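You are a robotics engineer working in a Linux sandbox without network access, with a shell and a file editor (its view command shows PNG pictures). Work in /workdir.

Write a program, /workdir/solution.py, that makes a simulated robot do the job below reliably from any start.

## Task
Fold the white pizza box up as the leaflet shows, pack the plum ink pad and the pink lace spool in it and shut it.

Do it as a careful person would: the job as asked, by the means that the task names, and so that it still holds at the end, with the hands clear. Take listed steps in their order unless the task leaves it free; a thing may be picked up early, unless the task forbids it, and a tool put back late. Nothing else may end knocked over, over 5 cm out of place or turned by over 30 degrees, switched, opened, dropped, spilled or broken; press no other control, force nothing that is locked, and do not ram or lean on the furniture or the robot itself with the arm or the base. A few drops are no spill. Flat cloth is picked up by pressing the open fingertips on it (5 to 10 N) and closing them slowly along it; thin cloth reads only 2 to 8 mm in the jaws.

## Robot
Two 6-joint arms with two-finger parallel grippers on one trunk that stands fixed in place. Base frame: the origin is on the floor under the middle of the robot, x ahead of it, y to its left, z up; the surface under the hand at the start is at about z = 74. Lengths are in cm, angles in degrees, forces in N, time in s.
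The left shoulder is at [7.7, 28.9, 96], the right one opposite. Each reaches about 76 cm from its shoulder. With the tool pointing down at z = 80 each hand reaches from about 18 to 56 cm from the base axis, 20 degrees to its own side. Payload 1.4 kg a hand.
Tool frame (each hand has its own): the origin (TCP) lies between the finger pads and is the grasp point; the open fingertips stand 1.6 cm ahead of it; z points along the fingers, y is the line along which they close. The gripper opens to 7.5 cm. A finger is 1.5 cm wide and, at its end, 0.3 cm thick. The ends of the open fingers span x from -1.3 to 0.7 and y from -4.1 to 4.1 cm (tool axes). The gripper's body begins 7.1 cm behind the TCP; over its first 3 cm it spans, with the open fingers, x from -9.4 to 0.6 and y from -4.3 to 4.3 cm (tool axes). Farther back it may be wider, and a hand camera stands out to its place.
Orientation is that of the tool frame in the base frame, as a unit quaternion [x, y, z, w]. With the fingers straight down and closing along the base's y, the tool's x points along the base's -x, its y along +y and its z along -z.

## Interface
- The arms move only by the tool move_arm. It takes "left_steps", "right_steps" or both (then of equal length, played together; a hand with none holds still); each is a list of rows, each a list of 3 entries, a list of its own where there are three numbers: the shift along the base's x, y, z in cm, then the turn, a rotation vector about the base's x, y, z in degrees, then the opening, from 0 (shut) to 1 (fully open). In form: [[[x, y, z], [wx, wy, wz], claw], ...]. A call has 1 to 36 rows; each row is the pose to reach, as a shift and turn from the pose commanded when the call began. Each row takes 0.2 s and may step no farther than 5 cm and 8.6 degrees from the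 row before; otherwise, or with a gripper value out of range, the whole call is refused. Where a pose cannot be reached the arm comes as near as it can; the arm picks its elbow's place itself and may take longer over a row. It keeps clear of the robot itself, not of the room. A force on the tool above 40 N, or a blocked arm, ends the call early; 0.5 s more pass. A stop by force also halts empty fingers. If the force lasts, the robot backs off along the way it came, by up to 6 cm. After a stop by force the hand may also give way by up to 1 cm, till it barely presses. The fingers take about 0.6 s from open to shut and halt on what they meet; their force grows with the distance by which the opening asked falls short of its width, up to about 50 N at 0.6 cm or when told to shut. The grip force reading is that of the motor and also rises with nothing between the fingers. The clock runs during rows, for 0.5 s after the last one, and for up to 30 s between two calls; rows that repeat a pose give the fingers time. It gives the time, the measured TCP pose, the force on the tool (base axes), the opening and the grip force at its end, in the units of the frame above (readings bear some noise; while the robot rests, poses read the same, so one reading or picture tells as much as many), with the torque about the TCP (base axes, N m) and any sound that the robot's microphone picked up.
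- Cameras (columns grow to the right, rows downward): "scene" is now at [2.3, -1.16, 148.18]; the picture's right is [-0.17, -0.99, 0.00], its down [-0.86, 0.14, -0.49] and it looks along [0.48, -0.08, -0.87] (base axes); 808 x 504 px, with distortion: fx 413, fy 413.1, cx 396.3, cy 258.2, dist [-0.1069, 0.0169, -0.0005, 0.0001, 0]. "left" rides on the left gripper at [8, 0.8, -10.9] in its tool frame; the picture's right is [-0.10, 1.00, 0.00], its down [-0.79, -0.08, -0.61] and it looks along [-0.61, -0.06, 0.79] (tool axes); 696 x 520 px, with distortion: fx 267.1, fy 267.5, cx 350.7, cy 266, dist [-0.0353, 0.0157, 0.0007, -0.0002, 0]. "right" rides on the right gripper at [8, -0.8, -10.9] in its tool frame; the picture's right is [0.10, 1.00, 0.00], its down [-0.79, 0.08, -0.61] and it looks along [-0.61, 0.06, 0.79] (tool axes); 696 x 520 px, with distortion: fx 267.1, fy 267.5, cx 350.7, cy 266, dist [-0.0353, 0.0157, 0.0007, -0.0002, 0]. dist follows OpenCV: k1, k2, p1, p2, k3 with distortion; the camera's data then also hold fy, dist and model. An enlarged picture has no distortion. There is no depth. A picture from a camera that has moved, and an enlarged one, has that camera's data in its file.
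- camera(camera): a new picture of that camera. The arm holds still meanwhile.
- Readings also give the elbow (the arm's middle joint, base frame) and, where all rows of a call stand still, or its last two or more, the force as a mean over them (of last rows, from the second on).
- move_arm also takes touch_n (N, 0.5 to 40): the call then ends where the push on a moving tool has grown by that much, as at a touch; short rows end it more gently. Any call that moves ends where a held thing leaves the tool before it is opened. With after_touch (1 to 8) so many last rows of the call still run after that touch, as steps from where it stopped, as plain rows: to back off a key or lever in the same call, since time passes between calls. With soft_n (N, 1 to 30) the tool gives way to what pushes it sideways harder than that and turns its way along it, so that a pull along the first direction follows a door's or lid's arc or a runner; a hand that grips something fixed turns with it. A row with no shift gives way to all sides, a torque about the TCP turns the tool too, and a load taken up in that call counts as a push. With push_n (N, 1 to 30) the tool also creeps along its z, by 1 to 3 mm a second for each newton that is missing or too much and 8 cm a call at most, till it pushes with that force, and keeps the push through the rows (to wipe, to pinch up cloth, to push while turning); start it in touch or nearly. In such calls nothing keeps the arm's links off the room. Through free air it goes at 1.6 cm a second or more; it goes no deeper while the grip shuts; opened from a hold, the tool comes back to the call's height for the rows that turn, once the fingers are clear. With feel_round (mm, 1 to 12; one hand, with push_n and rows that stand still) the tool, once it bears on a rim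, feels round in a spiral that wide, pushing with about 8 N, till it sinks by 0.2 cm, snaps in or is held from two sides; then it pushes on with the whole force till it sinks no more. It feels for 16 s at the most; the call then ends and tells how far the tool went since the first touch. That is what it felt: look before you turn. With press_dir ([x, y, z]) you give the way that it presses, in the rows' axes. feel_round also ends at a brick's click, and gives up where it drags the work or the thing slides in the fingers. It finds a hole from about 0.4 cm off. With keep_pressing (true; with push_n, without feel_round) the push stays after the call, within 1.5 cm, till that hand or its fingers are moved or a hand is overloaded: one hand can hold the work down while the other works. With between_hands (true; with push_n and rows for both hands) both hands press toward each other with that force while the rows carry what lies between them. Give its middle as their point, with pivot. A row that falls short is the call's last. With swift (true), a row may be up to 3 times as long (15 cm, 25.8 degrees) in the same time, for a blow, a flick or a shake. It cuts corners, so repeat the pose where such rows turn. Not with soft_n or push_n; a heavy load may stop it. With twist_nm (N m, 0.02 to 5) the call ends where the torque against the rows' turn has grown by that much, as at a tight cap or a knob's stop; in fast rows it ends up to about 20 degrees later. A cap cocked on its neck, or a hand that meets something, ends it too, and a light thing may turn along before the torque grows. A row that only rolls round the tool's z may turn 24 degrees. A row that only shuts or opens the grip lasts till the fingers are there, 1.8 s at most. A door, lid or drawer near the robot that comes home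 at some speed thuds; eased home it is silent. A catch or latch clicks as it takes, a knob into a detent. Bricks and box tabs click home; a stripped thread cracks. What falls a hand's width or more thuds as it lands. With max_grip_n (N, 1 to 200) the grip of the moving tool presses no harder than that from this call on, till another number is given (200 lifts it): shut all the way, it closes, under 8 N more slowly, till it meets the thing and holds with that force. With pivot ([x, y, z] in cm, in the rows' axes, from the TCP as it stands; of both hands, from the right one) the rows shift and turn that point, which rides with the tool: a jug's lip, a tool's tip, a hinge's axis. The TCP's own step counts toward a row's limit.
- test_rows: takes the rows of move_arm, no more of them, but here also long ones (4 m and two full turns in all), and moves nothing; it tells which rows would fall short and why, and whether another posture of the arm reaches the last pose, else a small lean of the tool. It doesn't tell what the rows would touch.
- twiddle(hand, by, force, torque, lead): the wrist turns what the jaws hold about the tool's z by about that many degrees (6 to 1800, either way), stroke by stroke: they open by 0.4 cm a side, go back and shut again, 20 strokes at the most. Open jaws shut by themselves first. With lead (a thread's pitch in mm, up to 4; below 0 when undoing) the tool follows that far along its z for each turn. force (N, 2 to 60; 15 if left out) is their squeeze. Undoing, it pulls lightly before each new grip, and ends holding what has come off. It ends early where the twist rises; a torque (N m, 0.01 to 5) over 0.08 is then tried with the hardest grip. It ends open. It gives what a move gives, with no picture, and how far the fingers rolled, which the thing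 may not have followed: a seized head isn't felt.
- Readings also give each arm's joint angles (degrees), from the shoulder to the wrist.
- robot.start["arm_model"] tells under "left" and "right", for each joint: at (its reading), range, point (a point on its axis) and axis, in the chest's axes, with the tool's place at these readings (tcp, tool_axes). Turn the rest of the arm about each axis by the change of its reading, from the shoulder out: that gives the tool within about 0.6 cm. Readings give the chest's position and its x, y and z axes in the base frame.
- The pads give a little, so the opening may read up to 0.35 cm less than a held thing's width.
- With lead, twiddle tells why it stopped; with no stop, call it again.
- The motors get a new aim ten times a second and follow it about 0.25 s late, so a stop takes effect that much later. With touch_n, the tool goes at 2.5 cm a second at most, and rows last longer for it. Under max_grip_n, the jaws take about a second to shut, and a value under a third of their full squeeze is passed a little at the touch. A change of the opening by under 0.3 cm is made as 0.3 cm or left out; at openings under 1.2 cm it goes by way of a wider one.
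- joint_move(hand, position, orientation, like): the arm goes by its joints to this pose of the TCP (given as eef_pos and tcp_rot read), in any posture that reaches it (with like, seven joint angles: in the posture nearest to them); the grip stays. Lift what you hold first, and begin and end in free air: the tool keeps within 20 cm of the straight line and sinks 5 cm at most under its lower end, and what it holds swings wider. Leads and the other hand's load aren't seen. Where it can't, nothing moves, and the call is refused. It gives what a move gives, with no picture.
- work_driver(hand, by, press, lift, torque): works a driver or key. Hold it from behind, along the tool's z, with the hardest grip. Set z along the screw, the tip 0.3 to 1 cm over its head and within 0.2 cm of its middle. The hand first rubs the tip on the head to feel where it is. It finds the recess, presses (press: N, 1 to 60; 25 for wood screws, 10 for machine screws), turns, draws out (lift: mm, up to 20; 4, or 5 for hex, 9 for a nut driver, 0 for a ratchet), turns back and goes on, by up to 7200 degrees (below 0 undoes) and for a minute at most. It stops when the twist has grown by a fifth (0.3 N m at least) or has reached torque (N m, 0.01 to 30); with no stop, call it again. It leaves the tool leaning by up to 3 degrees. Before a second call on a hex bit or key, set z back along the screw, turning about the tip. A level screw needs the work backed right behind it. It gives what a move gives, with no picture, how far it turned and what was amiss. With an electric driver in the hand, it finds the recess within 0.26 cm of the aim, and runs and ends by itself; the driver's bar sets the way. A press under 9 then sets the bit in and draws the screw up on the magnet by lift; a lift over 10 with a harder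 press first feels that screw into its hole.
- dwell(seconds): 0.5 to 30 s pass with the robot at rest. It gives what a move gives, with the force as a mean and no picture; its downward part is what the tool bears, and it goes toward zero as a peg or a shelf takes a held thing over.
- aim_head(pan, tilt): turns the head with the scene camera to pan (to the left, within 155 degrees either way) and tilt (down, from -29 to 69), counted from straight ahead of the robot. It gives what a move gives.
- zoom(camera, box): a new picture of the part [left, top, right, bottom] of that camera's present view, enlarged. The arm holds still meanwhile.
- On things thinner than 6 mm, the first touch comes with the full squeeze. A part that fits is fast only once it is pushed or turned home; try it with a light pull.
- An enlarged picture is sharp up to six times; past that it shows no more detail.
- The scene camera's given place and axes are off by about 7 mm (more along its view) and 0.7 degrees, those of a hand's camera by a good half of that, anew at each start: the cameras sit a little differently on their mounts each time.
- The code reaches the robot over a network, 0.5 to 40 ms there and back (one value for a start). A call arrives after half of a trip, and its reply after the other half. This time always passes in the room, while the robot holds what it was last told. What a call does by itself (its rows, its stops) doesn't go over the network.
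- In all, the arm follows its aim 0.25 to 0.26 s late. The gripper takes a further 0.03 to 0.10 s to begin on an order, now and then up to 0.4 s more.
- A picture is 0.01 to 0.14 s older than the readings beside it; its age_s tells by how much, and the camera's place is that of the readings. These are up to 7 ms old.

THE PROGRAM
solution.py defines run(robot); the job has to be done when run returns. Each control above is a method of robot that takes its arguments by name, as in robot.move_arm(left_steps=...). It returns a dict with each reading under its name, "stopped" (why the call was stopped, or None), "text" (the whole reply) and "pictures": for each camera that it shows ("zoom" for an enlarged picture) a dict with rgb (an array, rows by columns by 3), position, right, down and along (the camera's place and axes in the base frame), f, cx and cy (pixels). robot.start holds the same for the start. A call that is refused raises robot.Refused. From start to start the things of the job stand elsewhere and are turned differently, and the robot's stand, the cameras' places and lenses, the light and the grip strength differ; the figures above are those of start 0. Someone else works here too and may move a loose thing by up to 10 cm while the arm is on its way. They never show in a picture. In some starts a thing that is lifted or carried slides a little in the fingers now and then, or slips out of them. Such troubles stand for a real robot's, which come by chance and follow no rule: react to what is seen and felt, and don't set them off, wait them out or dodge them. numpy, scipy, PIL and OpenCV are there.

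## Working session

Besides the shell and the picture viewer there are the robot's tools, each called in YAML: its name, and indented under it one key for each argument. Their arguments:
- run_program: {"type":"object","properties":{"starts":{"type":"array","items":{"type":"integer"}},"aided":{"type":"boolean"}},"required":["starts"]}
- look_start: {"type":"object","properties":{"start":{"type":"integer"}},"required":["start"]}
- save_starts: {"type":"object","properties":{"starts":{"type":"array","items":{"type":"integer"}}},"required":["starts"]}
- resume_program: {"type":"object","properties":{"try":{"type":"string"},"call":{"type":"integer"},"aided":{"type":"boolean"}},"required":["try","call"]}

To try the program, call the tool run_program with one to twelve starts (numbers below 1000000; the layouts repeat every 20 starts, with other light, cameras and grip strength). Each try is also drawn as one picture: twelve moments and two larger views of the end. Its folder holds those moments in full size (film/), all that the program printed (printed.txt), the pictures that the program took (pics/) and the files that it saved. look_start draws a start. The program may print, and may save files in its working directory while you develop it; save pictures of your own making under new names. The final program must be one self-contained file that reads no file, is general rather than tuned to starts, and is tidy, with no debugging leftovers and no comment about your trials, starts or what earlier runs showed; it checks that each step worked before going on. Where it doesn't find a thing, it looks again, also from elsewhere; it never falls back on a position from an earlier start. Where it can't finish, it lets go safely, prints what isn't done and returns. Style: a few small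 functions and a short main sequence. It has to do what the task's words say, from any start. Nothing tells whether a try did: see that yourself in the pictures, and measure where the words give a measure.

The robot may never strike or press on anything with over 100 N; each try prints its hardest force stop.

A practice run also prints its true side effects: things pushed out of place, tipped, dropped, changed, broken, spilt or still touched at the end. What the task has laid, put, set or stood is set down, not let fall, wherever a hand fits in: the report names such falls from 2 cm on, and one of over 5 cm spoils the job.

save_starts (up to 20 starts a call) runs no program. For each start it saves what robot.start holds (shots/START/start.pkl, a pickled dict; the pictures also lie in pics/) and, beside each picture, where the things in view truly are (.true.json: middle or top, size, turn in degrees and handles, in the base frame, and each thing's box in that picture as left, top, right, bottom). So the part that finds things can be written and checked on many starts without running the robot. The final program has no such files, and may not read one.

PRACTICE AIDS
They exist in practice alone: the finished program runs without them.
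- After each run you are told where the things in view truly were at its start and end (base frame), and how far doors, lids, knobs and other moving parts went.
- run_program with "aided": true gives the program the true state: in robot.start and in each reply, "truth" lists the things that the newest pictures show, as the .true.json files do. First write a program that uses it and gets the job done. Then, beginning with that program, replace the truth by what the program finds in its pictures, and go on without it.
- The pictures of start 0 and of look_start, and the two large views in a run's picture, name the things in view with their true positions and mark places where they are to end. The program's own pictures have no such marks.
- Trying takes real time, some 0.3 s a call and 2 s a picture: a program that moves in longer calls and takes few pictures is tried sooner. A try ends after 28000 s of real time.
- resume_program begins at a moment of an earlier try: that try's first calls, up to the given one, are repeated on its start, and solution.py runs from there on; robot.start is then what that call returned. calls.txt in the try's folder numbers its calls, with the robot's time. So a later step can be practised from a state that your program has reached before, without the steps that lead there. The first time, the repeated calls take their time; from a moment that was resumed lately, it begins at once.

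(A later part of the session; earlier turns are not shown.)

```bash
cd /workdir && cat dev/cal.py && cat dev/rig.py
```

```text
import cv2
from scipy.ndimage import map_coordinates
from scipy.optimize import least_squares
TIP = np.array([0.62, 0.0, 1.52])

def turn(vector):
    return Rot.from_rotvec(np.array(vector, float), degrees=True).as_matrix()

def turn_of(R):
    return Rot.from_matrix(R).as_rotvec(degrees=True)

class Camera:
    def __init__(self, picture):
        self.rgb = picture["rgb"]
        self.p = np.array(picture["position"], float)
        self.R = Rot.from_matrix(np.column_stack([picture[k] for k in ("right", "down", "along")])).as_matrix()
        self.f = np.array([picture["f"], picture.get("fy", picture["f"])], float)
        self.c = np.array([picture["cx"], picture["cy"]], float)
        self.dist = np.array(picture.get("dist", np.zeros(5)), float)

    def at(self, p, R):
        other = Camera.__new__(Camera)
        other.__dict__.update(self.__dict__, p=p, R=R)
        return other

    def nudged(self, x, centre):
        R = turn(x[3:])
        return self.at(centre + R @ (self.p - centre) + x[:3], R @ self.R)

    def pixels(self, points):
        d = (np.atleast_2d(points) - self.p) @ self.R
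        xy = d[:, :2] / np.maximum(d[:, 2:], 1e-3)
        r2 = np.minimum((xy**2).sum(1, keepdims=True), 4.0)
        k1, k2, p1, p2 = self.dist[:4]
        skew = 2 * xy[:, :1] * xy[:, 1:] * [p1, p2] + (r2 + 2 * xy**2) * [p2, p1]
        return self.c + self.f * (xy * (1 + k1 * r2 + k2 * r2**2) + skew)

    def rays(self, pixels):
        K = np.array([[self.f[0], 0, self.c[0]], [0, self.f[1], self.c[1]], [0, 0, 1]])
        xy = cv2.undistortPoints(np.array(pixels, float).reshape(-1, 1, 2), K, self.dist).reshape(-1, 2)
        return np.column_stack([xy, np.ones(len(xy))]) @ self.R.T

    def on_level(self, pixels, z):
        d = self.rays(pixels)
        return self.p + d * ((z - self.p[2]) / d[:, 2:])

def sample(image, pixels):
    return map_coordinates(image, [pixels[..., 1], pixels[..., 0]], order=1, cval=np.nan)

def flat_outline():
    polygons = [np.array(panel[3], np.float32) for panel in PANELS.values()]
    points, normals = [], []
    for polygon in polygons:
        for a, b in zip(polygon, np.roll(polygon, -1, 0)):
            count = int(np.linalg.norm(b - a) / 0.5)
            n = unit([(b - a)[1], (a - b)[0]])
            for t in (np.arange(count) + 0.5) / max(count, 1):
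                x = a + (b - a) * t
                if count > 1 and all(cv2.pointPolygonTest(other, tuple(map(float, x + n * d)), False) < 0 for other in polygons for d in (0.15, 0.5, 0.9)):
                    points.append([*x, HALF_CARD])
                    normals.append([*n, 0])
    return np.array(points), np.array(normals)

OUTLINE, OUTWARD = flat_outline()

def fit_flat(cam, centre, box, ranges, cm, deg):
    """Moves the camera about centre till the flat blank's outline lies on the picture's edges."""
    X, N = OUTLINE @ box[1].T + box[0], OUTWARD @ box[1].T
    image = cv2.GaussianBlur(cam.rgb.astype(np.float32), (0, 0), 0.8)
    blue, whiteness = image[..., 2], 900 * image[..., 2] / (image.sum(2) + 1)
    dark = cv2.dilate((image.max(2) < 0.3 * np.percentile(image, 90)).astype(np.float32), np.ones((5, 5)))
    x, prior = np.zeros(6), np.repeat([1 / cm, 1 / deg], 3)
    for reach in ranges:
        now = cam.nudged(x, centre)
        at = now.pixels(X)
        along = now.pixels(X + 0.05 * np.cross([0, 0, 1], N)) - at
        n = along[:, ::-1] * [1, -1] / (np.linalg.norm(along, axis=1, keepdims=True) + 1e-9)
        n *= np.sign(((now.pixels(X + 0.05 * N) - at) * n).sum(1))[:, None]
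        line = at[:, None] + n[:, None] * np.arange(-reach, reach + 0.1, 0.25)[None, :, None]
        source, gap = (whiteness, 2) if reach > 4 else (blue, 1)
        step = np.nan_to_num(sample(source, line - gap * n[:, None]) - sample(source, line + gap * n[:, None]))
        step[sample(dark, line) > 0] = 0
        ok = (step.max(1) > 10) & ((X - now.p) @ now.R[:, 2] > 0.45 * np.linalg.norm(X - now.p, axis=1))
        found = line[np.arange(len(X)), step.argmax(1)][ok]
        miss = lambda y: ((cam.nudged(y, centre).pixels(X[ok]) - found) * n[ok]).sum(1)
        scale = max(0.5, reach / 4)
        for _ in range(4):
            r = miss(x)
            J = np.column_stack([(miss(x + 1e-3 * e) - r) / 1e-3 for e in np.eye(6)])
            w = 1 / (1 + (r / scale) ** 2) / (4 * scale) ** 2
            info = J.T @ (J * w[:, None])
            x = x - np.linalg.solve(info + np.diag(prior**2), J.T @ (w * r) + prior**2 * x)
    return cam.nudged(x, centre), info, int((abs(miss(x)) < 1).sum())

class ArmModel:
    """Where the tool and its camera truly are, for a pose as the motors read it."""
    MEAN = np.r_[np.zeros(11), 0.25, 0.55, 0.9, -0.5, np.zeros(6)]
    SPREAD = np.r_[2.0, 2.0, 2.0, 0.7, 1.2, 2.0, 2.0, 2.0, 4.0, 3.0, 3.0, 0.15, 0.2, 0.2, 0.3, 0.35, 0.35, 0.35, 0.4, 0.4, 0.4]

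    def __init__(self, hand):
        self.hand, self.x = hand, self.MEAN.copy()

    def bent(self, q, x):
        wrist = -np.sin(np.radians(q[1] + q[2] + q[3] - 180))
        elbow = 0.7 * np.cos(np.radians(q[1] + q[2] - 104)) + 0.3 * wrist
        sag = x[11:15] * [np.sin(np.radians(q[1])) + elbow, elbow, wrist, np.sin(np.radians(q[4] - 90))]
        p, R = links(self.hand, q + x[5:11] + np.r_[0, sag, 0])[4:]
        foot, lean = np.array([6, 30 * SIGN[self.hand], 92.0]), turn([x[3], x[4], 0])
        return foot + x[:3] + lean @ (p - foot), lean @ R

    def true(self, p, R):
        return self.bent(ik(self.hand, p, R), self.x)

    def order(self, p, R):
        """The pose to command so that the tool truly gets to p, R."""
        aim_p, aim_R = np.array(p, float), R
        for _ in range(4):
            got_p, got_R = self.true(aim_p, aim_R)
            aim_p, aim_R = aim_p + p - got_p, R @ got_R.T @ aim_R
        return aim_p, aim_R

    def mounted(self, cam, read, tool, x):
        p, R = read[1].T @ (cam.p - read[0]) + x[15:18], turn(x[18:]) @ read[1].T @ cam.R
        return cam.at(tool[0] + tool[1] @ p, tool[1] @ R)

    def camera(self, cam, read):
        return self.mounted(cam, read, self.true(*read), self.x)

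    def learn(self, tips, views):
        def residuals(z):
            x = self.MEAN + z * self.SPREAD
            out = [z]
            for cam, read, corners, pixels in tips:
                out.append((self.mounted(cam, read, (np.zeros(3), np.eye(3)), x).pixels(corners) - pixels).ravel() / 0.5)
            for cam, read, q, seen, centre, root in views:
                now = self.mounted(cam, read, self.bent(q, x), x)
                R = now.R @ seen.R.T
                out.append(root @ np.r_[now.p - centre - R @ (seen.p - centre), turn_of(R)])
            return np.concatenate(out)
        result = least_squares(residuals, (self.x - self.MEAN) / self.SPREAD, loss="soft_l1", f_scale=2.5, max_nfev=6)
        self.x = self.MEAN + result.x * self.SPREAD
        return result.fun

def finger_corners(cam, read, width):
    """The two fingertips' corners in the tool frame and in the hand camera's picture."""
    corners = TIP + np.outer([-1, 1], [0, width / 2 + 0.12, 0])
    pixels = []
    for x, y in (cam.pixels(read[0] + corners @ read[1].T) - 20).astype(int):
        grey = cv2.resize(cam.rgb[y:y + 48, x:x + 40].astype(np.float32).mean(2), None, fx=6, fy=6, interpolation=cv2.INTER_CUBIC)
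        _, labels = cv2.connectedComponents((grey < (np.percentile(grey, 3) + np.median(grey[:40])) / 2).astype(np.uint8))
        rows, columns = np.nonzero(labels == np.bincount(labels[-1], minlength=2)[1:].argmax() + 1)
        pixels.append([x + (columns[rows < rows.min() + 15].mean() + 0.5) / 6 - 0.5, y + rows.min() / 6 - 0.5])
    return corners, np.array(pixels)

def view_of_blank(model, cam, read, box, ranges, cm, deg):
    centre = model.true(*read)[0]
    seen, info, hits = fit_flat(model.camera(cam, read), centre, box, ranges, cm, deg)
    spread = np.linalg.inv(info + 1e-3 * np.eye(6)) + np.diag(np.repeat([0.08, 0.12], 3) ** 2)
    return (cam, read, ik(model.hand, *read), seen, centre, np.linalg.cholesky(np.linalg.inv(spread)).T), hits
np.set_printoptions(precision=2, suppress=True, linewidth=200)
HANDS = ("left", "right")
TABLE = 74.0

def attitude(az, lean=0.0, tilt=0.0):
    """Tool pointing down, camera side facing az; leaning toward that side, tilting toward its y."""
    return rot("z", az) @ rot("x", tilt) @ rot("y", lean) @ np.diag([1.0, -1.0, -1.0])

STIFF = np.array([330, 345, 360, 14, 12, 10])
FLEX = np.array([1600, 2100, 1100, 105, 115, 100])

def jacobian(hand, q, point):
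    def place(q):
        p, R = links(hand, q)[4:]
        return p + R @ point
    return np.column_stack([place(q + 0.01 * e) - place(q) for e in np.eye(6)]) / np.radians(0.01) / 100

class Rig:
    def __init__(self, robot, state=None):
        self.robot, self.last = robot, robot.start
        self.model = {h: ArmModel(h) for h in HANDS}
        self.aim = {h: self.read(h) for h in HANDS}
        self.claw = {h: min(1.0, self.last[h + "_width"] / 7.5) for h in HANDS}
        self.box = None
        self.calls = 0
        self.states = {}; self.told = {}; self.meant = {}; self.truepath = {}
        if state:
            self.aim, self.claw, self.box, self.calls = state["aim"], state["claw"], state["box"], state["calls"]
            for h in HANDS: self.model[h].x = state["x"][h]
            self.meant = state.get("meant", {})

    def call(self, name, **kw):
        reply = getattr(self.robot, name)(**kw); self.calls += 1
        self.last = {**self.last, **reply}
        self.log = getattr(self, "log", [])
        self.log.append((name, dict(self.aim), {k: v for k, v in self.last.items() if k != "pictures"}))
        return self.last

    def mark(self, tag):
        import pickle, copy
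        self.states[tag] = copy.deepcopy(dict(aim=self.aim, claw=self.claw, box=self.box, calls=self.calls, meant=self.meant, x={h: self.model[h].x for h in HANDS}))
        pickle.dump(self.states, open("states.pkl", "wb")); pickle.dump(getattr(self, "log", []), open("log.pkl", "wb")); print("MARK", tag, self.calls)

    def read(self, h):
        return np.array(self.last[h + "_eef_pos"], float), Rot.from_quat(self.last[h + "_tcp_rot"]).as_matrix()

    def tip(self, h, finger=0):
        """Where the fingertip truly is, in the box frame (height over the table)."""
        q = ik(h, *self.read(h))
        p, R = self.model[h].bent(q - (ik(h, *self.aim[h]) - q) * STIFF / FLEX, self.model[h].x)
        return self.box[1].T @ (p + R @ (TIP + [0, finger * self.last[h + "_width"] / 2, 0]) - self.box[0]) + [0, 0, HALF_CARD]

    def way(self, point, R, claw=0.0, finger=0, ask=None, force=(0, 0, 0)):
        R = self.box[1] @ R
        tip = TIP + [0, finger * claw * 3.75, 0]
        return self.box[0] + self.box[1] @ (np.array(point, float) - [0, 0, HALF_CARD]) - R @ tip, R, claw if ask is None else ask, tip, self.box[1] @ np.array(force, float)

    def path(self, h, ways, cm, deg):
        p0, R0 = self.aim[h]
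        out = []
        t0 = self.meant.get(h) or self.model[h].true(p0, R0)
        for p, R, claw, *push in ways:
            t1 = (p, R)
            p, R = self.model[h].order(p, R)
            if push and push[1].any():
                q = ik(h, p, R)
                p, R = links(h, q + np.degrees(jacobian(h, q, push[0]).T @ push[1] * (1 / STIFF + 1 / FLEX)))[4:]
            spin = turn_of(R @ R0.T)
            n = max(1, int(np.ceil(max(np.linalg.norm(p - p0) / cm, np.linalg.norm(spin) / deg) - 1e-6)))
            out += [(p0 + (p - p0) * i / n, turn(spin * i / n) @ R0, claw, (t0[0] + (t1[0] - t0[0]) * i / n, turn(turn_of(t1[1] @ t0[1].T) * i / n) @ t0[1])) for i in range(1, n + 1)]
            p0, R0, t0 = p, R, t1
        self.meant[h] = t0
        return out

    def swing(self, h, way):
        q0, q1 = ik(h, *self.aim[h]), ik(h, *self.model[h].order(*way[:2]))
        n = int(np.abs(q1 - q0).max() / 5) + 1
        return [(*self.model[h].bent(q0 + (q1 - q0) * i / n, self.model[h].x), way[2]) for i in range(1, n + 1)]

    def move(self, left=None, right=None, cm=3.0, deg=7.5, **kw):
        paths = {h: self.path(h, w, cm, deg) for h, w in (("left", left), ("right", right)) if w}
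        n = max(map(len, paths.values()))
        paths = {h: p + p[-1:] * (n - len(p)) for h, p in paths.items()}
        k = 0
        for _ in range(12):
            if k >= n: break
            rows = {}
            for h, path in paths.items():
                p0, R0 = self.aim[h]
                rows[h + "_steps"] = [[(p - p0).tolist(), turn_of(R @ R0.T).tolist(), float(c)] for p, R, c, _ in path[k:k + 36]]
                p, R, self.claw[h], _ = path[k:k + 36][-1]; self.truepath[h] = [x[3] for x in path[k:k + 36]]
                self.aim[h] = (p, R)
            self.call("move_arm", **rows, **kw)
            short = [l for l in self.last["text"].split("\n") if "out of reach" in l]
            for l in self.last["text"].split("\n"):
                if "sound" in l or "heard" in l or "microphone" in l: print("SOUND", l)
            if self.last["stopped"] or short:
                print("STOPPED", self.last["stopped"], short)
                if "left the tool" in (self.last["stopped"] or ""):
                    k = min(n - 1, k + int(self.last["stopped"].split()[3]) - 1)
                    for h in HANDS:
                        goal, self.aim[h] = self.aim[h], self.read(h)
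                        if h not in paths: paths[h] = [(*goal, self.claw[h], self.meant[h])] * n
                    continue
                for h in HANDS:
                    if self.last["stopped"] or any(l.startswith(h) for l in short): self.aim[h] = self.read(h); self.meant[h] = None
                return False
            k += 36
        return True

    NAMES = {"left side": "far", "right side": "near", "left front ear": "fFe", "right front ear": "nFe", "left back ear": "fBe", "right back ear": "nBe", "front wall": "front", "wall top": "top", "inner wall": "inner", "back wall": "back", "lid": "lid", "lid flap": "flap", "left lid wing": "fW", "right lid wing": "nW"}
    def truth(self):
        t = self.last.get("truth") or []
        return {x["name"].replace("white pizza box ", ""): x for x in (t["things"] if isinstance(t, dict) else t)}

    def force(self, h, finger=0):
        """Force of the fingertip on the work (box frame), from the joints' give."""
        q = ik(h, *self.read(h)); J = jacobian(h, q, TIP + [0, finger * self.last[h + "_width"] / 2, 0])
        w = 1 / np.array([1, 1, 1, .15, .15, .15])
        return self.box[1].T @ np.linalg.lstsq(J.T * w[:, None], w * STIFF * np.radians(ik(h, *self.aim[h]) - q), rcond=None)[0]

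    def lag(self, h):
        return self.box[1].T @ (self.read(h)[0] - self.aim[h][0])

    def angle(self, short):
        name = [k for k, v in self.NAMES.items() if v == short][0]
        self.known = getattr(self, "known", {})
        T = self.truth()
        return T[name]["now"] if name in T else self.expect[short]

    def track(self):
        T = self.truth()
        if "white pizza box" in T and "centre" in T["white pizza box"]:
            b = T["white pizza box"]; self.box = (np.array([*b["centre"][:2], 74.14]), rot("z", b["yaw"] + 180))

    def show(self, tag="", hands=HANDS, finger=0):
        s = "%s#%d" % (tag, self.calls)
        for h in hands:
            s += " %s%s f%s|%.0f w%.1f" % (h[0].upper(), np.round(self.tip(h, finger), 2), np.round(self.force(h, finger), 1), np.linalg.norm(self.last[h + "_wrist_force"]), self.last[h + "_width"])
        T = self.truth()
        if "white pizza box" in T:
            b = T["white pizza box"]; s += " box%s %d t%s" % (np.round(self.box[1].T @ (b["centre"] - self.box[0]), 1), (b["yaw"] + 360) % 360 - 180, b["tilt"])
        s += " " + " ".join("%s=%.0f" % (v, T[k]["now"]) for k, v in self.NAMES.items() if k in T and abs(T[k]["now"] - self.told.get(k, 0)) >= 1.5)
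        self.told.update({k: T[k]["now"] for k in self.NAMES if k in T and abs(T[k]["now"] - self.told.get(k, 0)) >= 1.5})
        import re
        print(re.sub(r"\[ +", "[", re.sub(" +", " ", s)))

    def snap(self, cam="scene", at=(0, 0, 2), half=90):
        if cam != "scene": return self.call("camera", camera=cam)["pictures"][cam]
        if not hasattr(self, "scene"): self.scene = Camera(self.call("camera", camera="scene")["pictures"]["scene"])
        x, y = self.scene.pixels(self.box[0] + self.box[1] @ np.array(at, float))[0]
        return self.call("zoom", camera="scene", box=[int(x - half), int(y - half * .62), int(x + half), int(y + half * .62)])["pictures"]["zoom"]

def rig17(robot):
    g = Rig(robot, STATE)
    if STATE: return g
    g.model["left"].x = np.array([3.3, -0.47, -0.7, 0.29, -1.33, 0.56, 0.64, -0.19, 7.38, 1.37, -1.23, 0.29, 0.58, 0.96, -0.74, -0.05, 0.34, 0.3, 0.03, 0.12, -0.23])
    g.model["right"].x = np.array([-0.05, 0.29, -0.03, 0.24, -1.23, 0.1, 0.3, 0.41, -0.91, 0.67, -0.77, 0.32, 0.58, 0.97, -0.65, 0.04, 0.26, -0.28, 0.0, 0.51, -0.27])
    g.box = (np.array([36.2, 5.1, 74.14]), rot("z", -2.2))
    g.move(**{h: g.swing(h, g.way((0, 30 * SIGN[h], 16), attitude(90 * SIGN[h], 25))) for h in HANDS})
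    g.call("aim_head", pan=5, tilt=63)
    g.snap(half=150); g.mark("ready")
    return g
```

```bash
cd /workdir && cat dev/steps.py
```

```text
cs = lambda a: (np.cos(np.radians(a)), np.sin(np.radians(a)))
OTHER = {"left": "right", "right": "left"}

def go(g, h, ways, **kw):
    return g.move(**{h: ways}, **kw)

def hold(g, h, u, v, lean=20, N=20, push=(0, 0), az=None, tilt=0):
    R = attitude(90 * SIGN[h] if az is None else az, lean, tilt)
    go(g, h, g.swing(h, g.way((u, v, 9), R)) + [g.way((u, v, 1.0), R)])
    go(g, h, [g.way((u, v, 0.0), R), g.way((u, v, 0.2), R, force=(*push, -N))], cm=.4)
    g.held = getattr(g, "held", {}); g.held[h] = (u, v, R)

def unhold(g, h):
    u, v, R = g.held[h]
    go(g, h, [g.way((u, v, 0.1), R), g.way((u, v, 1.0), R)], cm=.4)
    go(g, h, [g.way((u, v, 9), R)])

def park(g, h):
    go(g, h, g.swing(h, g.way((0, 28 * SIGN[h], 16), attitude(90 * SIGN[h], 25))))

UP = np.array([0, 0, 1.0])

def facing(az, lean, tilt, d):
    """Attitude with the body tilted toward d, and the finger on that side."""
    outer = int(np.sign(attitude(az)[:, 1] @ d))
    return attitude(az, lean, outer * tilt), outer

def flick(g, h, hinge, d, L, az, N, top=44, step=4, lean=38):
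    hinge, d = np.array([*hinge, 0.0]), np.array([*d, 0.0]); R, outer = facing(az, lean, 5, d)
    def W(a, out=0, up=0, H=0, down=0):
        c, n = cs(a); T = np.interp(a, (0, 13, 40), (0, 29, 41)) / L if H else 0
        return g.way(hinge + d * (L + out) * c + UP * ((L + out) * n + up), R, 6 / 7.5, outer, force=-d * H + UP * ((T - H * n) / c - down))
    go(g, h, g.swing(h, W(0, .8, 8)) + [W(0, .8, .8)])
    go(g, h, [W(0, .6, 0), W(0, .6, 0, 0, 4)], cm=.35)
    go(g, h, [W(0, .1, 0, n, 4) for n in np.linspace(1, N, 7)], cm=1); g.show("pre", [h], outer)
    go(g, h, [W(a, .1, 0, N * (1 + a / 100)) for a in np.arange(0, top + 1, step)], cm=2); g.show(f"N={N} lifted", HANDS, outer)
    go(g, h, [W(top, 0, 0, N / 2), W(top, 0, 0, 0), W(top - 15, 2.5, 1)], cm=2); g.show("rest", [])

def push_wall(g, h, hinge, d, L, az, a0, top, seconds=4, lean=38):
    hinge, d = np.array([*hinge, 0.0]), np.array([*d, 0.0]); R, outer = facing(az, lean, 0, d)
    def W(a, out=0, down=0, N=0):
        c, n = cs(a)
        opening = np.interp(a, (30, 100), (0, 7.5))
        k = np.clip((a - 80) / 30, 0, 1)
        edge = np.array([L * c + .14 * n + .25 + .3, L * n - min(.85, L * n - .15)])
        face = np.array([(L - 1) * c + .14 * n + .25, .14 + (L - 1) * n - .14 * c])
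        x, w = edge + k * (face - edge)
        f = -d if a < 90 else -d * n + UP * c
        return g.way(hinge + d * (x + out) + UP * (w - down), R, opening / 7.5, -outer, force=N * f)
    go(g, h, [W(a0, 1.0, -2.5), W(a0, 1.0), W(a0, 0, N=3)], cm=1.2)
    arc = [a for a in np.arange(a0 + 10, top, 10)] + [top]
    force = lambda a: (np.interp(a, (a0, a0 + 15, 45, 70), (3, 11, 10, 6.5)) if a0 < 30 else 6.5) * 4.8 / L
    go(g, h, [W(a, N=force(a)) for a in arc], cm=1.0); g.show(f"over {top}", [h], -outer)
    g.call("dwell", seconds=seconds); g.show("dwelt", [])
    go(g, h, [W(a) for a in np.arange(top - 12, .7 * (top - 16) - 10, -12)] + [W(.7 * (top - 16) - 10, .8), W(.7 * (top - 16) - 10, .8, -3)], cm=1.5); g.show("rest", [])

def front_way(g, v, w, opening, tilt, side, f=(0, 0)):
    u, lean = getattr(g, 'front', (-1, 20))
    R, outer = facing(180, lean, tilt, np.array([0, 1.0, 0]))
    return g.way((u, v, w), R, opening / 7.5, side * outer, force=(0, *f))

def lift_front(g):
    h = "left"; W = lambda v, w, f=(0, 0): front_way(g, v, w, 3.5, 30, 1, f)
    go(g, h, [W(19.5, 4), W(19.5, .5), W(17.5, .5), W(16.3, .5, (-2, 0))], cm=1.2); g.show("under", [h], 1)
    def rising(a):
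        c, n = cs(a); r = np.interp(a, (13, 45), (9.7, 9.3))
        return W(7.9 + r * c - 1.0, r * n - 1.7, 4.5 * np.array([-cs(a + 20)[1], cs(a + 20)[0]]))
    for part in (np.arange(15, 36, 5), np.arange(40, 71, 6), np.arange(76, 101, 6)):
        go(g, h, [rising(a) for a in part], cm=1.2); g.show("up", [h], 1)
    go(g, h, [W(9, 7.5), W(14, 7), W(17, 7), W(18, 12)], cm=1.5); g.show("rest", [])

def roll_front(g):
    h = "left"; W = lambda v, w, opening, tilt, f=(0, 0): front_way(g, v, w, opening, tilt, -1, f)
    def curling(b, r=3.5):
        (c1, n1), (c, n) = cs(b / 2), cs(b)
        return np.array([7.9 - .68 * n1 - r * n + .14 * c, .14 + 4.82 + .68 * c1 + r * c + .14 * n]), 8 * np.array([-c, -n])
    go(g, h, [W(18, 12, 5, 20), W(18, 6.5, 5, 20)])
    go(g, h, [W(13, 6.5, 5, 20), W(10.5, 7, 5, 20, (-2, 0))] + [W(*(curling(b)[0] + [.25, 0]), 7, 20 + b / 16, curling(b)[1] * .8) for b in np.arange(50, 101, 10)], cm=1.2); g.show("over", [h], -1); g.mark("over")
    for b in (100, 115, 130, 145, 160, 170):
        (v, w), f = curling(b); tilt = np.interp(b, (100, 145, 170), (26, 14, 0))
        go(g, h, [W(v, w, (8.1 - v) / cs(tilt)[0], tilt, (0, min(f[1] * .8, 0)))] * 3, cm=.6); g.show(f"b={b}", [h], -1)
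    go(g, h, [W(7.08 - .4, 1.3, 1.7, 0)] * 2); g.show("pinch", [h], -1)
    go(g, h, [front_way(g, 7.56, 1.3, 0, 0, 0)] * 6, max_grip_n=25); g.show("pinched", [h], -1)
    go(g, h, [front_way(g, 7.56, w, 3, 0, 0) for w in (1.3, 1.3, 1.3, 1.3, 12)]); g.show("released", [])

def drag(g, target, yaw=0, spots={"left": (0, 4), "right": (0, -15)}, N=6):
    p0, R0 = g.box; a0 = np.degrees(np.arctan2(R0[1, 0], R0[0, 0])); p1 = np.array([*target, p0[2]])
    A = {h: attitude(110 * SIGN[h], 22) for h in spots}
    def W(h, k, w, N=0, pull=0):
        place = lambda k: p0 + (p1 - p0) * k + rot("z", a0 + (yaw - a0) * k) @ [*spots[h], 0]
        d = place(k + .01) - place(k)
        return g.way(R0.T @ (place(k) - p0) + [0, 0, w], R0.T @ A[h], force=R0.T @ (unit(d) * pull - [0, 0, N]))
    g.move(**{h: g.swing(h, W(h, 0, 9)) + [W(h, 0, 1)] for h in spots})
    g.move(**{h: [W(h, 0, .1), W(h, 0, .2, N)] for h in spots}, cm=.4); g.show("down")
    g.move(**{h: [W(h, k, .2, N, .6 * N) for k in np.linspace(.1, 1, 10)] + [W(h, 1, .2, N)] for h in spots}, cm=1.5); g.show("dragged")
    g.move(**{h: [W(h, 1, .2), W(h, 1, 1), W(h, 1, 9)] for h in spots})
    g.box = (p1, rot("z", yaw)); g.track(); print("box", g.box[0], np.degrees(np.arctan2(g.box[1][1, 0], g.box[1][0, 0])))

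def twist_ear(g, h, s, top=142, side=84, seconds=6):
    t = SIGN[h]
    def W(a, opening, up=0, wall=89):
        c, n = cs(a); e = np.array([-s * n, t * c, 0]); az = np.degrees(np.arctan2(e[1], e[0]))
        R, r = (attitude(az, 20), 4.7) if s > 0 else (attitude(az + 180, 0), 3.0)
        return g.way(np.array([s * (8.65 + 2.3 * cs(wall)[0]), t * 7.58, 2.4 + up]) + r * e, R, opening / 7.5)
    a0 = 0 if s > 0 else 22
    go(g, h, g.swing(h, W(a0, 5, 5, side)) + [W(a0, 5, 0, side)])
    go(g, h, [W(a0, 0, 0, side)] * 5, max_grip_n=20); g.show("grip", [h])
    go(g, h, [W(a, 0) for a in np.linspace(a0, top, 19)], deg=8); g.show(f"ear {top}", [h])
    g.call("dwell", seconds=seconds)
    go(g, h, [W(a, 0) for a in np.linspace(top, 88, 8)] + [W(88, 2.5)] * 4 + [W(88, 2.5, 5)], deg=8); g.show("rest", [])

def on_panel(g, panel, angles, point, into, flip, opening=0.0, force=(0, 0, 0)):
    """Fingers on both faces of a panel; point and direction as on the flat blank."""
    R, t = placed(angles)[panel]
    return g.way(R @ [*point, 0] + t + [0, 0, HALF_CARD], R @ frame([*cs(into), 0], [0, 0, flip]), opening / 7.5, force=force)

def hold2(g, h, u, v, lean=20, N=14, az=90, opening=7.5, push=(0, 0)):
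    R = attitude(az, lean)
    go(g, h, g.swing(h, g.way((u, v, 10), R, opening / 7.5)) + [g.way((u, v, 1.0), R, opening / 7.5)])
    go(g, h, [g.way((u, v, 0.0), R, opening / 7.5), g.way((u, v, 0.2), R, opening / 7.5, force=(*push, -N))], cm=.4)

def raise_lid(g, N=6):
    h, d, L = "right", np.array([0, -1.0, 0]), 23.48
    def W(a, out=0, up=0, H=0, down=0):
        R, outer = facing(180, 12, np.interp(a, (10, 70), (5, 45)), d)
        c, n = cs(a); T = np.interp(a, (0, 13, 40), (0, 33, 45)) / L if H else 0
        f = -d * H + UP * ((T - H * n) / c - down) if a < 30 else -H * (d * c + UP * n) + T * (UP * c - d * n)
        return g.way(d * (7.9 + (L + out) * c) + UP * ((L + out) * n + up) + R[:, 2] * np.interp(a, (15, 50), (0, 1.3)), R, 6 / 7.5, outer, force=f)
    go(g, h, g.swing(h, W(0, .8, 8)) + [W(0, .8, .8)])
    go(g, h, [W(0, .6, 0), W(0, .6, 0, 0, 4)], cm=.35)
    go(g, h, [W(0, .1, 0, n, 4) for n in np.linspace(1, N, 5)], cm=1); g.show("pre", [h], -1)
    for part in (np.arange(0, 21, 2), np.arange(24, 57, 4), np.arange(60, 99, 4)):
        go(g, h, [W(a, .1, 0, np.interp(a, (20, 50), (N, 1.5))) for a in part], cm=2); g.show(f"a={part[-1]}", [h], 1)
    g.call("dwell", seconds=6)
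    go(g, h, [W(a) for a in np.arange(90, 39, -5)] + [W(42, 0, 0), W(42, 5)], cm=2); g.show("rest", [])

def twist_wing(g, s, top=146, a0=30):
    h, wing = "right", "far wing" if s > 0 else "near wing"
    now = {"back": g.angle("back"), "lid": g.angle("lid")}
    def W(a, opening, back=0, flat=0):
        into = 90 + (np.interp(a, (60, 135), (6, 32)) if s > 0 else -28)
        p, *rest = on_panel(g, wing, {**now, wing: a}, np.array([s * 10.2, -23.9]) - back * np.array(cs(into)), into, s, opening)
        return (p - flat * 3 * cs(a)[1] * g.box[1] @ placed(now)["lid"][0][:, 2], *rest)
    go(g, h, g.swing(h, W(a0, 7, 3.5, 1)) + [W(a0, 7, 0, 1)]); g.show("astride", [h])
    go(g, h, [W(a0, 7 * k, 0, k) for k in np.linspace(1, 0, 5)] + [W(a0, 0)] * 2, max_grip_n=200); g.show(f"grip {g.last['right_grip_force']}", [h])
    for part in np.split(np.linspace(a0, top, 18), 3):
        go(g, h, [W(a, 0) for a in part], deg=8); g.show(f"wing {part[-1]:.0f}", [h])
    g.call("dwell", seconds=7)
    go(g, h, [W(a, 0) for a in np.linspace(top, 90, 8)] + [W(90, 2.5)] * 4 + [W(90, 2.5, 4)], deg=8); g.show("rest", [])

def on_flap(g, angles, opening, out=0, lean=12, force=(0, 0, 0), u=0):
    return on_panel(g, "flap", angles, (u, -29.1 - out), 90 - lean, 1, opening, force)

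def twist_wing2(g, s, lam, top=146, a0=30, rise=None):
    h, wing = "right", "far wing" if s > 0 else "near wing"
    back, lid = g.angle("back"), g.angle("lid")
    def W(a, opening, out=0, flat=0, k=0):
        now = {"back": back, "lid": lid + (0 if rise is None else k * (rise - back - lid))}
        into = 90 + s * lam
        p, *rest = on_panel(g, wing, {**now, wing: a}, np.array([s * 10.1, -24.1]) - out * np.array(cs(into)), into, s, opening)
        return (p - flat * 3 * cs(a)[1] * g.box[1] @ placed(now)["lid"][0][:, 2], *rest)
    go(g, h, g.swing(h, W(a0, 7, 3.5, 1)) + [W(a0, 7, 0, 1)]); g.show("astride", [h])
    go(g, h, [W(a0, 7 * k, 0, k) for k in np.linspace(1, 0, 5)] + [W(a0, 0)] * 2, max_grip_n=200); g.show(f"grip {g.last['right_grip_force']}", [h])
    go(g, h, [W(a, 0, k=(a - a0) / (top - a0)) for a in np.linspace(a0, top, 18)], deg=8); g.show(f"wing {top}", [h])
    g.call("dwell", seconds=7)
    go(g, h, [W(a, 0, k=1) for a in np.linspace(top, 90, 8)] + [W(90, 2.5, k=1)] * 4 + [W(90, 2.5, 4, k=1)], deg=8); g.show("rest", [])

def on_front(g, opening=0.0, w=1.3, force=(0, 0, 0)):
    return g.way((-1, 7.56, w), attitude(180, 10), opening / 7.5, force=force)

def carry(g, x, y, yaw):
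    p0, R0 = g.box; a0 = np.degrees(np.arctan2(R0[1, 0], R0[0, 0])); ways = []
    for k in np.linspace(.2, 1, 5):
        g.box = (p0 + k * (np.array([x, y, p0[2]]) - p0), rot("z", a0 + k * (yaw - a0))); ways.append(on_front(g))
    go(g, "left", ways, cm=1.5, deg=4)

A3 = lambda b, l, f=0: {"back": b, "lid": l, "flap": f}

def on_back(g, b, tilt, r=4.3, out=0.0, N=0.0, T=0.0, opening=0.0, finger=0, lean=12):
    c, n = cs(b); along, normal = np.array([0, -c, n]), np.array([0, n, c])
    R, outer = facing(180, lean, tilt, np.array([0, -1.0, 0]))
    return g.way(np.array([0, -7.9, .14]) + r * along - (.3 + out) * normal, R, opening / 7.5, finger * outer, force=N * normal + T * along)

def on_lid(g, b, l, r, tilt, out=0.0, N=0.0, T=0.0, lean=12):
    (cb, nb), (c, n) = cs(b), cs(b + l); along, normal = np.array([0, -c, n]), np.array([0, n, c])
    R, outer = facing(180, lean, tilt, np.array([0, -1.0, 0]))
    return g.way(np.array([0, -7.9 - 4.8 * cb, .14 + 4.8 * nb]) + r * along - (.3 + out) * normal, R, 0, force=N * normal + T * along)

def at_front(g, v, w, force=(0, 0, 0)):
    return g.way((0, v, w), attitude(90, 48), 1, force=force)

def tilted(g, box, a):
    R = rot("x", -a); edge = np.array([0, 8.04, -.14])
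    g.box = (box[0] + box[1] @ (edge - R @ edge), box[1] @ R)

BEHIND = lambda tilt, lean=12: facing(180, lean, tilt, np.array([0, -1.0, 0]))[0]

def under_lid(g, b, e, L, inside=2.0, below=0.0):
    (cb, nb), (c, n) = cs(b), cs(e)
    return g.way(np.array([0, -7.9 - 4.8 * cb, 4.8 * nb]) + (L - inside) * np.array([0, -c, n]) - (.3 + below) * np.array([0, n, c]), BEHIND(55))

def raise_back(g, b0):
    h = "right"
    go(g, h, [on_back(g, b0 + 3, 55, 5.6, .1), on_back(g, b0 + 3, 55, 4.3, 0, 2)], cm=1.2); g.show("behind", [h])
    g.expect.update(back=90, lid=30)
    go(g, h, [on_back(g, b, 55, 4.0, 0, 7) for b in np.linspace(b0 + 8, 92, 10)], cm=1); g.show("push")
    g.call("dwell", seconds=7); g.expect.update(back=50, lid=30)
    go(g, h, [on_back(g, b, 55) for b in (80, 65, 50)] + [g.way((0, -22, 6), BEHIND(55)), g.way((0, -28, 18), attitude(200, 20))], cm=2); g.show("rest", [])

def twist_wing3(g, s, lam, top, r, a0=15, rise=70):
    rest = .66 * (top - 14)
    h, wing = "right", "far wing" if s > 0 else "near wing"
    back, lid = g.angle("back"), g.angle("lid")
    def W(a, opening, out=0, flat=0, k=0):
        now = {"back": back, "lid": lid + k * (rise - back - lid)}
        into = 90 + s * lam
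        p, *more = on_panel(g, wing, {**now, wing: a}, np.array([s * (8.2 + r), -24.2]) - out * np.array(cs(into)), into, s, opening)
        return (p - flat * r * cs(a)[1] * g.box[1] @ placed(now)["lid"][0][:, 2], *more)
    go(g, h, g.swing(h, W(a0, 7, 3.5, 1)) + [W(a0, 7, 0, 1)]); g.show("astride", [h])
    go(g, h, [W(a0, 7 * k, 0, k) for k in np.linspace(1, 0, 5)] + [W(a0, 0)] * 2, max_grip_n=200); g.show(f"grip {g.last['right_grip_force']}", [h])
    go(g, h, [W(a, 0, k=(a - a0) / (top - a0)) for a in np.linspace(a0, top, 20)], deg=8); g.show(f"wing {top}", [h])
    g.call("dwell", seconds=7)
    go(g, h, [W(a, 0, k=1) for a in np.linspace(top, rest, 9)] + [W(rest, 2.5, k=1)] * 4 + [W(rest, 2.5, 4.5, k=1)], deg=8); g.show("rest", [])

def fold_flap(g, top=150):
    h = "right"; b0, l0, f0 = g.angle("back"), g.angle("lid"), 0
    F = lambda b, l, f, o, out=0: on_flap(g, A3(b, l, f), o, out, lean=32, u=1)
    go(g, h, g.swing(h, F(b0, l0, 0, 6, 4)) + [F(b0, l0, 0, 6)] + [F(b0, l0, 0, 0)] * 5); g.show("grip", [h])
    g.expect.update(back=5, lid=7, flap=top)
    go(g, h, [F(b0 + (5 - b0) * k, l0 + (7 - l0) * k, top * k, 0) for k in np.linspace(0, 1, 21)], cm=2); g.show("flap", [h])
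    g.call("dwell", seconds=7); g.expect.update(back=12, lid=30, flap=90)
    go(g, h, [F(5 + 7 * k, 7 + 23 * k, top + (90 - top) * k, 0) for k in np.linspace(0, 1, 9)] + [F(12, 30, 90, 4)] * 4 + [F(12, 30, 90, 4, 4)], cm=2); g.show("rest", [h])

def tilt_ways(g, *angles):
    box, ways = g.box, []
    for a in angles: tilted(g, box, a); ways.append(on_front(g))
    g.box = box
    return ways

def stand_lid(g, first):
    h = "right"
    if first:
        go(g, "left", tilt_ways(g, 5, 10, 15), deg=3)
        go(g, h, g.swing(h, g.way((0, -38, 14), BEHIND(65))) + [g.way((0, -36, 6.5), BEHIND(72)), g.way((0, -27.5, 6.5), BEHIND(72))]); g.show("under", [h])
        g.expect.update(back=15, lid=15)
        g.move(left=tilt_ways(g, 12, 8, 4, 0), right=[on_lid(g, 12, 12, 16, 72), on_lid(g, 15, 15, 16, 72)], deg=3, cm=1.5); g.show("down")
        path = [(25, 20, 16), (35, 25, 16)]
    else:
        b, l = g.angle("back"), g.angle("lid")
        go(g, h, g.swing(h, g.way((0, -36, 14), BEHIND(65))) + [on_lid(g, b, l, 19, 72, 2.5), on_lid(g, b, l, 12, 72, 2.5)]); g.show("under", [h])
        path = [(b + 5, l + 2, 12), (33, 29, 12)]
    g.expect.update(back=35, lid=25)
    go(g, h, [on_lid(g, b, l, r, 72, 0, 1.5) for b, l, r in path], cm=2); g.show("raised", [h])
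    g.expect.update(back=55, lid=25)
    go(g, h, [on_lid(g, b, l, r, 72, 0, 30 / (r + 4.5), -1) for b, l, r in ((45, 25, 10), (50, 25, 7), (55, 25, 4))], cm=2); g.show("slid", [h])
    g.expect.update(back=90, lid=25)
    go(g, h, [on_lid(g, b, 25, 3.5, 65, 0, 4.5) for b in (64, 73, 82, 91)], cm=1); g.show("pushed")
    g.call("dwell", seconds=7); g.expect.update(back=45, lid=20)
    go(g, h, [on_lid(g, b, 20, 3.5, 70) for b in (80, 65, 50)] + [on_lid(g, 45, 20, 3.5, 70, 3), g.way((0, -32, 9), BEHIND(65)), g.way((0, -34, 20), attitude(200, 20))], cm=2); g.show("rest", [])

def look(g):
    g.snap(at=(0, -8, 6), half=170); g.show("look", []); g.track()

def behind(g, v, w, tilt, opening, f=(0, 0), lean=12):
    R, outer = facing(180, lean, tilt, np.array([0, -1.0, 0]))
    return g.way((0, v, w), R, opening / 7.5, outer, force=(0, *f))

def lid_tilt(l, opening, w0=3.8):
    c, n = cs(l)
    return np.degrees(np.arccos(-(.14 - .14 * c + (4.94 - w0) * n) / opening)) - l

def fold_flap2(g, top, low):
    h = "right"; b0, l0 = g.angle("back"), g.angle("lid"); rest = .66 * (top - 14)
    F = lambda b, l, f, o, out=0: on_flap(g, A3(b, l, f), o, out, lean=32, u=1)
    go(g, h, g.swing(h, F(b0, l0, 0, 6, 4)) + [F(b0, l0, 0, 6)] + [F(b0, l0, 0, 0)] * 5); g.show("grip", [h])
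    g.expect.update(back=low, lid=0, flap=top)
    go(g, h, [F(b0 + (low - b0) * k, l0 - l0 * k, top * k, 0) for k in np.linspace(0, 1, 19)], cm=2); g.show("flap", [h])
    g.call("dwell", seconds=7); g.expect.update(back=60, lid=10, flap=rest)
    go(g, h, [F(low + (b0 - low) * k, 5 * k, top + (rest - top) * k, 0) for k in np.linspace(0, 1, 9)] + [F(b0, 5, rest, 4)] * 4 + [F(b0, 5, rest, 4, 4)], cm=2); g.show("rest", [h])

def settle(g, **hands):
    """Repeat the last pose, beyond it by what the joints fell short."""
    ways = {}
    for h, w in hands.items():
        miss = g.aim[h][0] - g.read(h)[0]
        ways[h] = [(w[0] + miss, *w[1:])] * 2
    g.move(**ways)

def shut(g):
    h = "right"; g.front = (0, 12)
    S = lambda o, H=0, v=8.04, w=4.0: front_way(g, v, w, o, 65, 1, (-H, 0))
    def U(b, l, r, out=0, H=0):
        (cb, nb), (c, n) = cs(b), cs(b + l)
        v, w = np.array([-7.9 - 4.8 * cb, .14 + 4.8 * nb]) + r * np.array([-c, n]) - (.4 + out) * np.array([n, c]) - 7.5 * np.array(cs(72))
        return behind(g, v, w, 72, 7.5, (H, -H / 2))
    g.move(left=g.swing("left", front_way(g, 12, 9, 1, 40, 1)) + [S(1, 0, 10, 3.5), S(1, 0, 8.2, 4.3)], right=g.swing(h, behind(g, -32, 5, 72, 7.5)) + [behind(g, -24, 2.8, 72, 7.5), U(43, 0, 9, .3)], cm=2); g.show("stop"); g.mark("stop")
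    g.expect.update(back=90, lid=22)
    path = [(50, 2, 8.7, .5), (58, 4, 8.4, 1), (66, 6, 8.1, 1.5), (74, 8, 7.8, 2), (82, 10, 7.5, 2), (90, 13, 7.1, 2.5), (90, 22, 6.6, 2.5)]
    g.move(left=[S(1, H, w=4.3) for *_, H in path], right=[U(b, l, r, 0, H) for b, l, r, H in path], cm=3); g.show("up"); g.snap(at=(0, 0, 6), half=110); g.mark("backup")
    for part in ((28, 34, 40), (44, 48, 52), (56, 60, 65)):
        g.expect.update(lid=part[-1])
        go(g, h, [behind(g, -8.04, 3.8, lid_tilt(l, 7.5), 7.5, (3, -2.5)) for l in part], cm=.5, deg=4); g.show(f"l={part[-1]}")
        if g.angle("lid") < part[-1] - 8: g.snap(at=(0, 0, 6), half=110); return
    g.snap(at=(0, 0, 6), half=110); g.mark("half")
    B = lambda l, H, V: behind(g, -8.04, 3.8, lid_tilt(l, 7.5), 7.5, (H, -V))
    def T(l, f, out=0, H=0):
        R, t = placed(A3(90, l, f))["flap"]; p = R @ [0, -30.3, -.45] + t
        return front_way(g, p[1] + out, p[2] + .14, 0, 65, 0, (-H, 0))
    g.expect.update(lid=65); f0 = g.angle("flap")
    g.move(left=[S(1, 2), S(1), S(0, 0, 9), front_way(g, 11, 6, 0, 65, 0), T(65, f0, 3.5), T(65, f0, 1)], right=[B(65, 2, 3), B(65, 0, 3)], cm=1.2); g.show("ready"); g.mark("tuck")
    g.expect.update(flap=100)
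    K = np.linspace(0, 1, 7)
    g.move(left=[T(65, f0 + (100 - f0) * k, 0, 4 * k) for k in K], right=[B(65, 4 * k, 2) for k in K], cm=3); g.show("tuck"); g.snap(at=(0, 0, 6), half=110)
    g.expect.update(lid=80)
    L = (68, 71, 74, 77, 80)
    g.move(left=[T(l, 100 - (l - 65) / 4, 0, 4) for l in L], right=[B(l, 4, 4) for l in L], cm=3); g.show("l=80"); g.snap(at=(0, 0, 6), half=110)
    g.expect.update(lid=90)
    g.move(left=[T(80, 95, .5), T(80, 95, 3), front_way(g, 14, 12, 1, 40, 1)], right=[B(80, 0, 6)], cm=1.5); g.show("left off")
    go(g, h, [B(l, 1, V) for l, V in ((83, 7), (86, 8), (89, 10), (92, 12), (92, 14))], cm=.5, deg=4); g.show("l=92"); g.snap(at=(0, 0, 6), half=110); g.mark("down")
    g.call("dwell", seconds=8)
    g.move(right=[behind(g, -8.2, 3.8, 8, 7.5, (0, -8)), behind(g, -8.5, 4.2, 8, 7.5), behind(g, -9.3, 5, 8, 7.5), behind(g, -22, 16, 30, 7.5)], cm=1); g.show("free", []); g.snap(at=(0, 0, 4), half=110); g.show("look", []); g.mark("free")
    g.call("dwell", seconds=20); g.snap(at=(0, 0, 4), half=110); g.show("later", []); print(g.angle("back"), g.angle("lid"))
```

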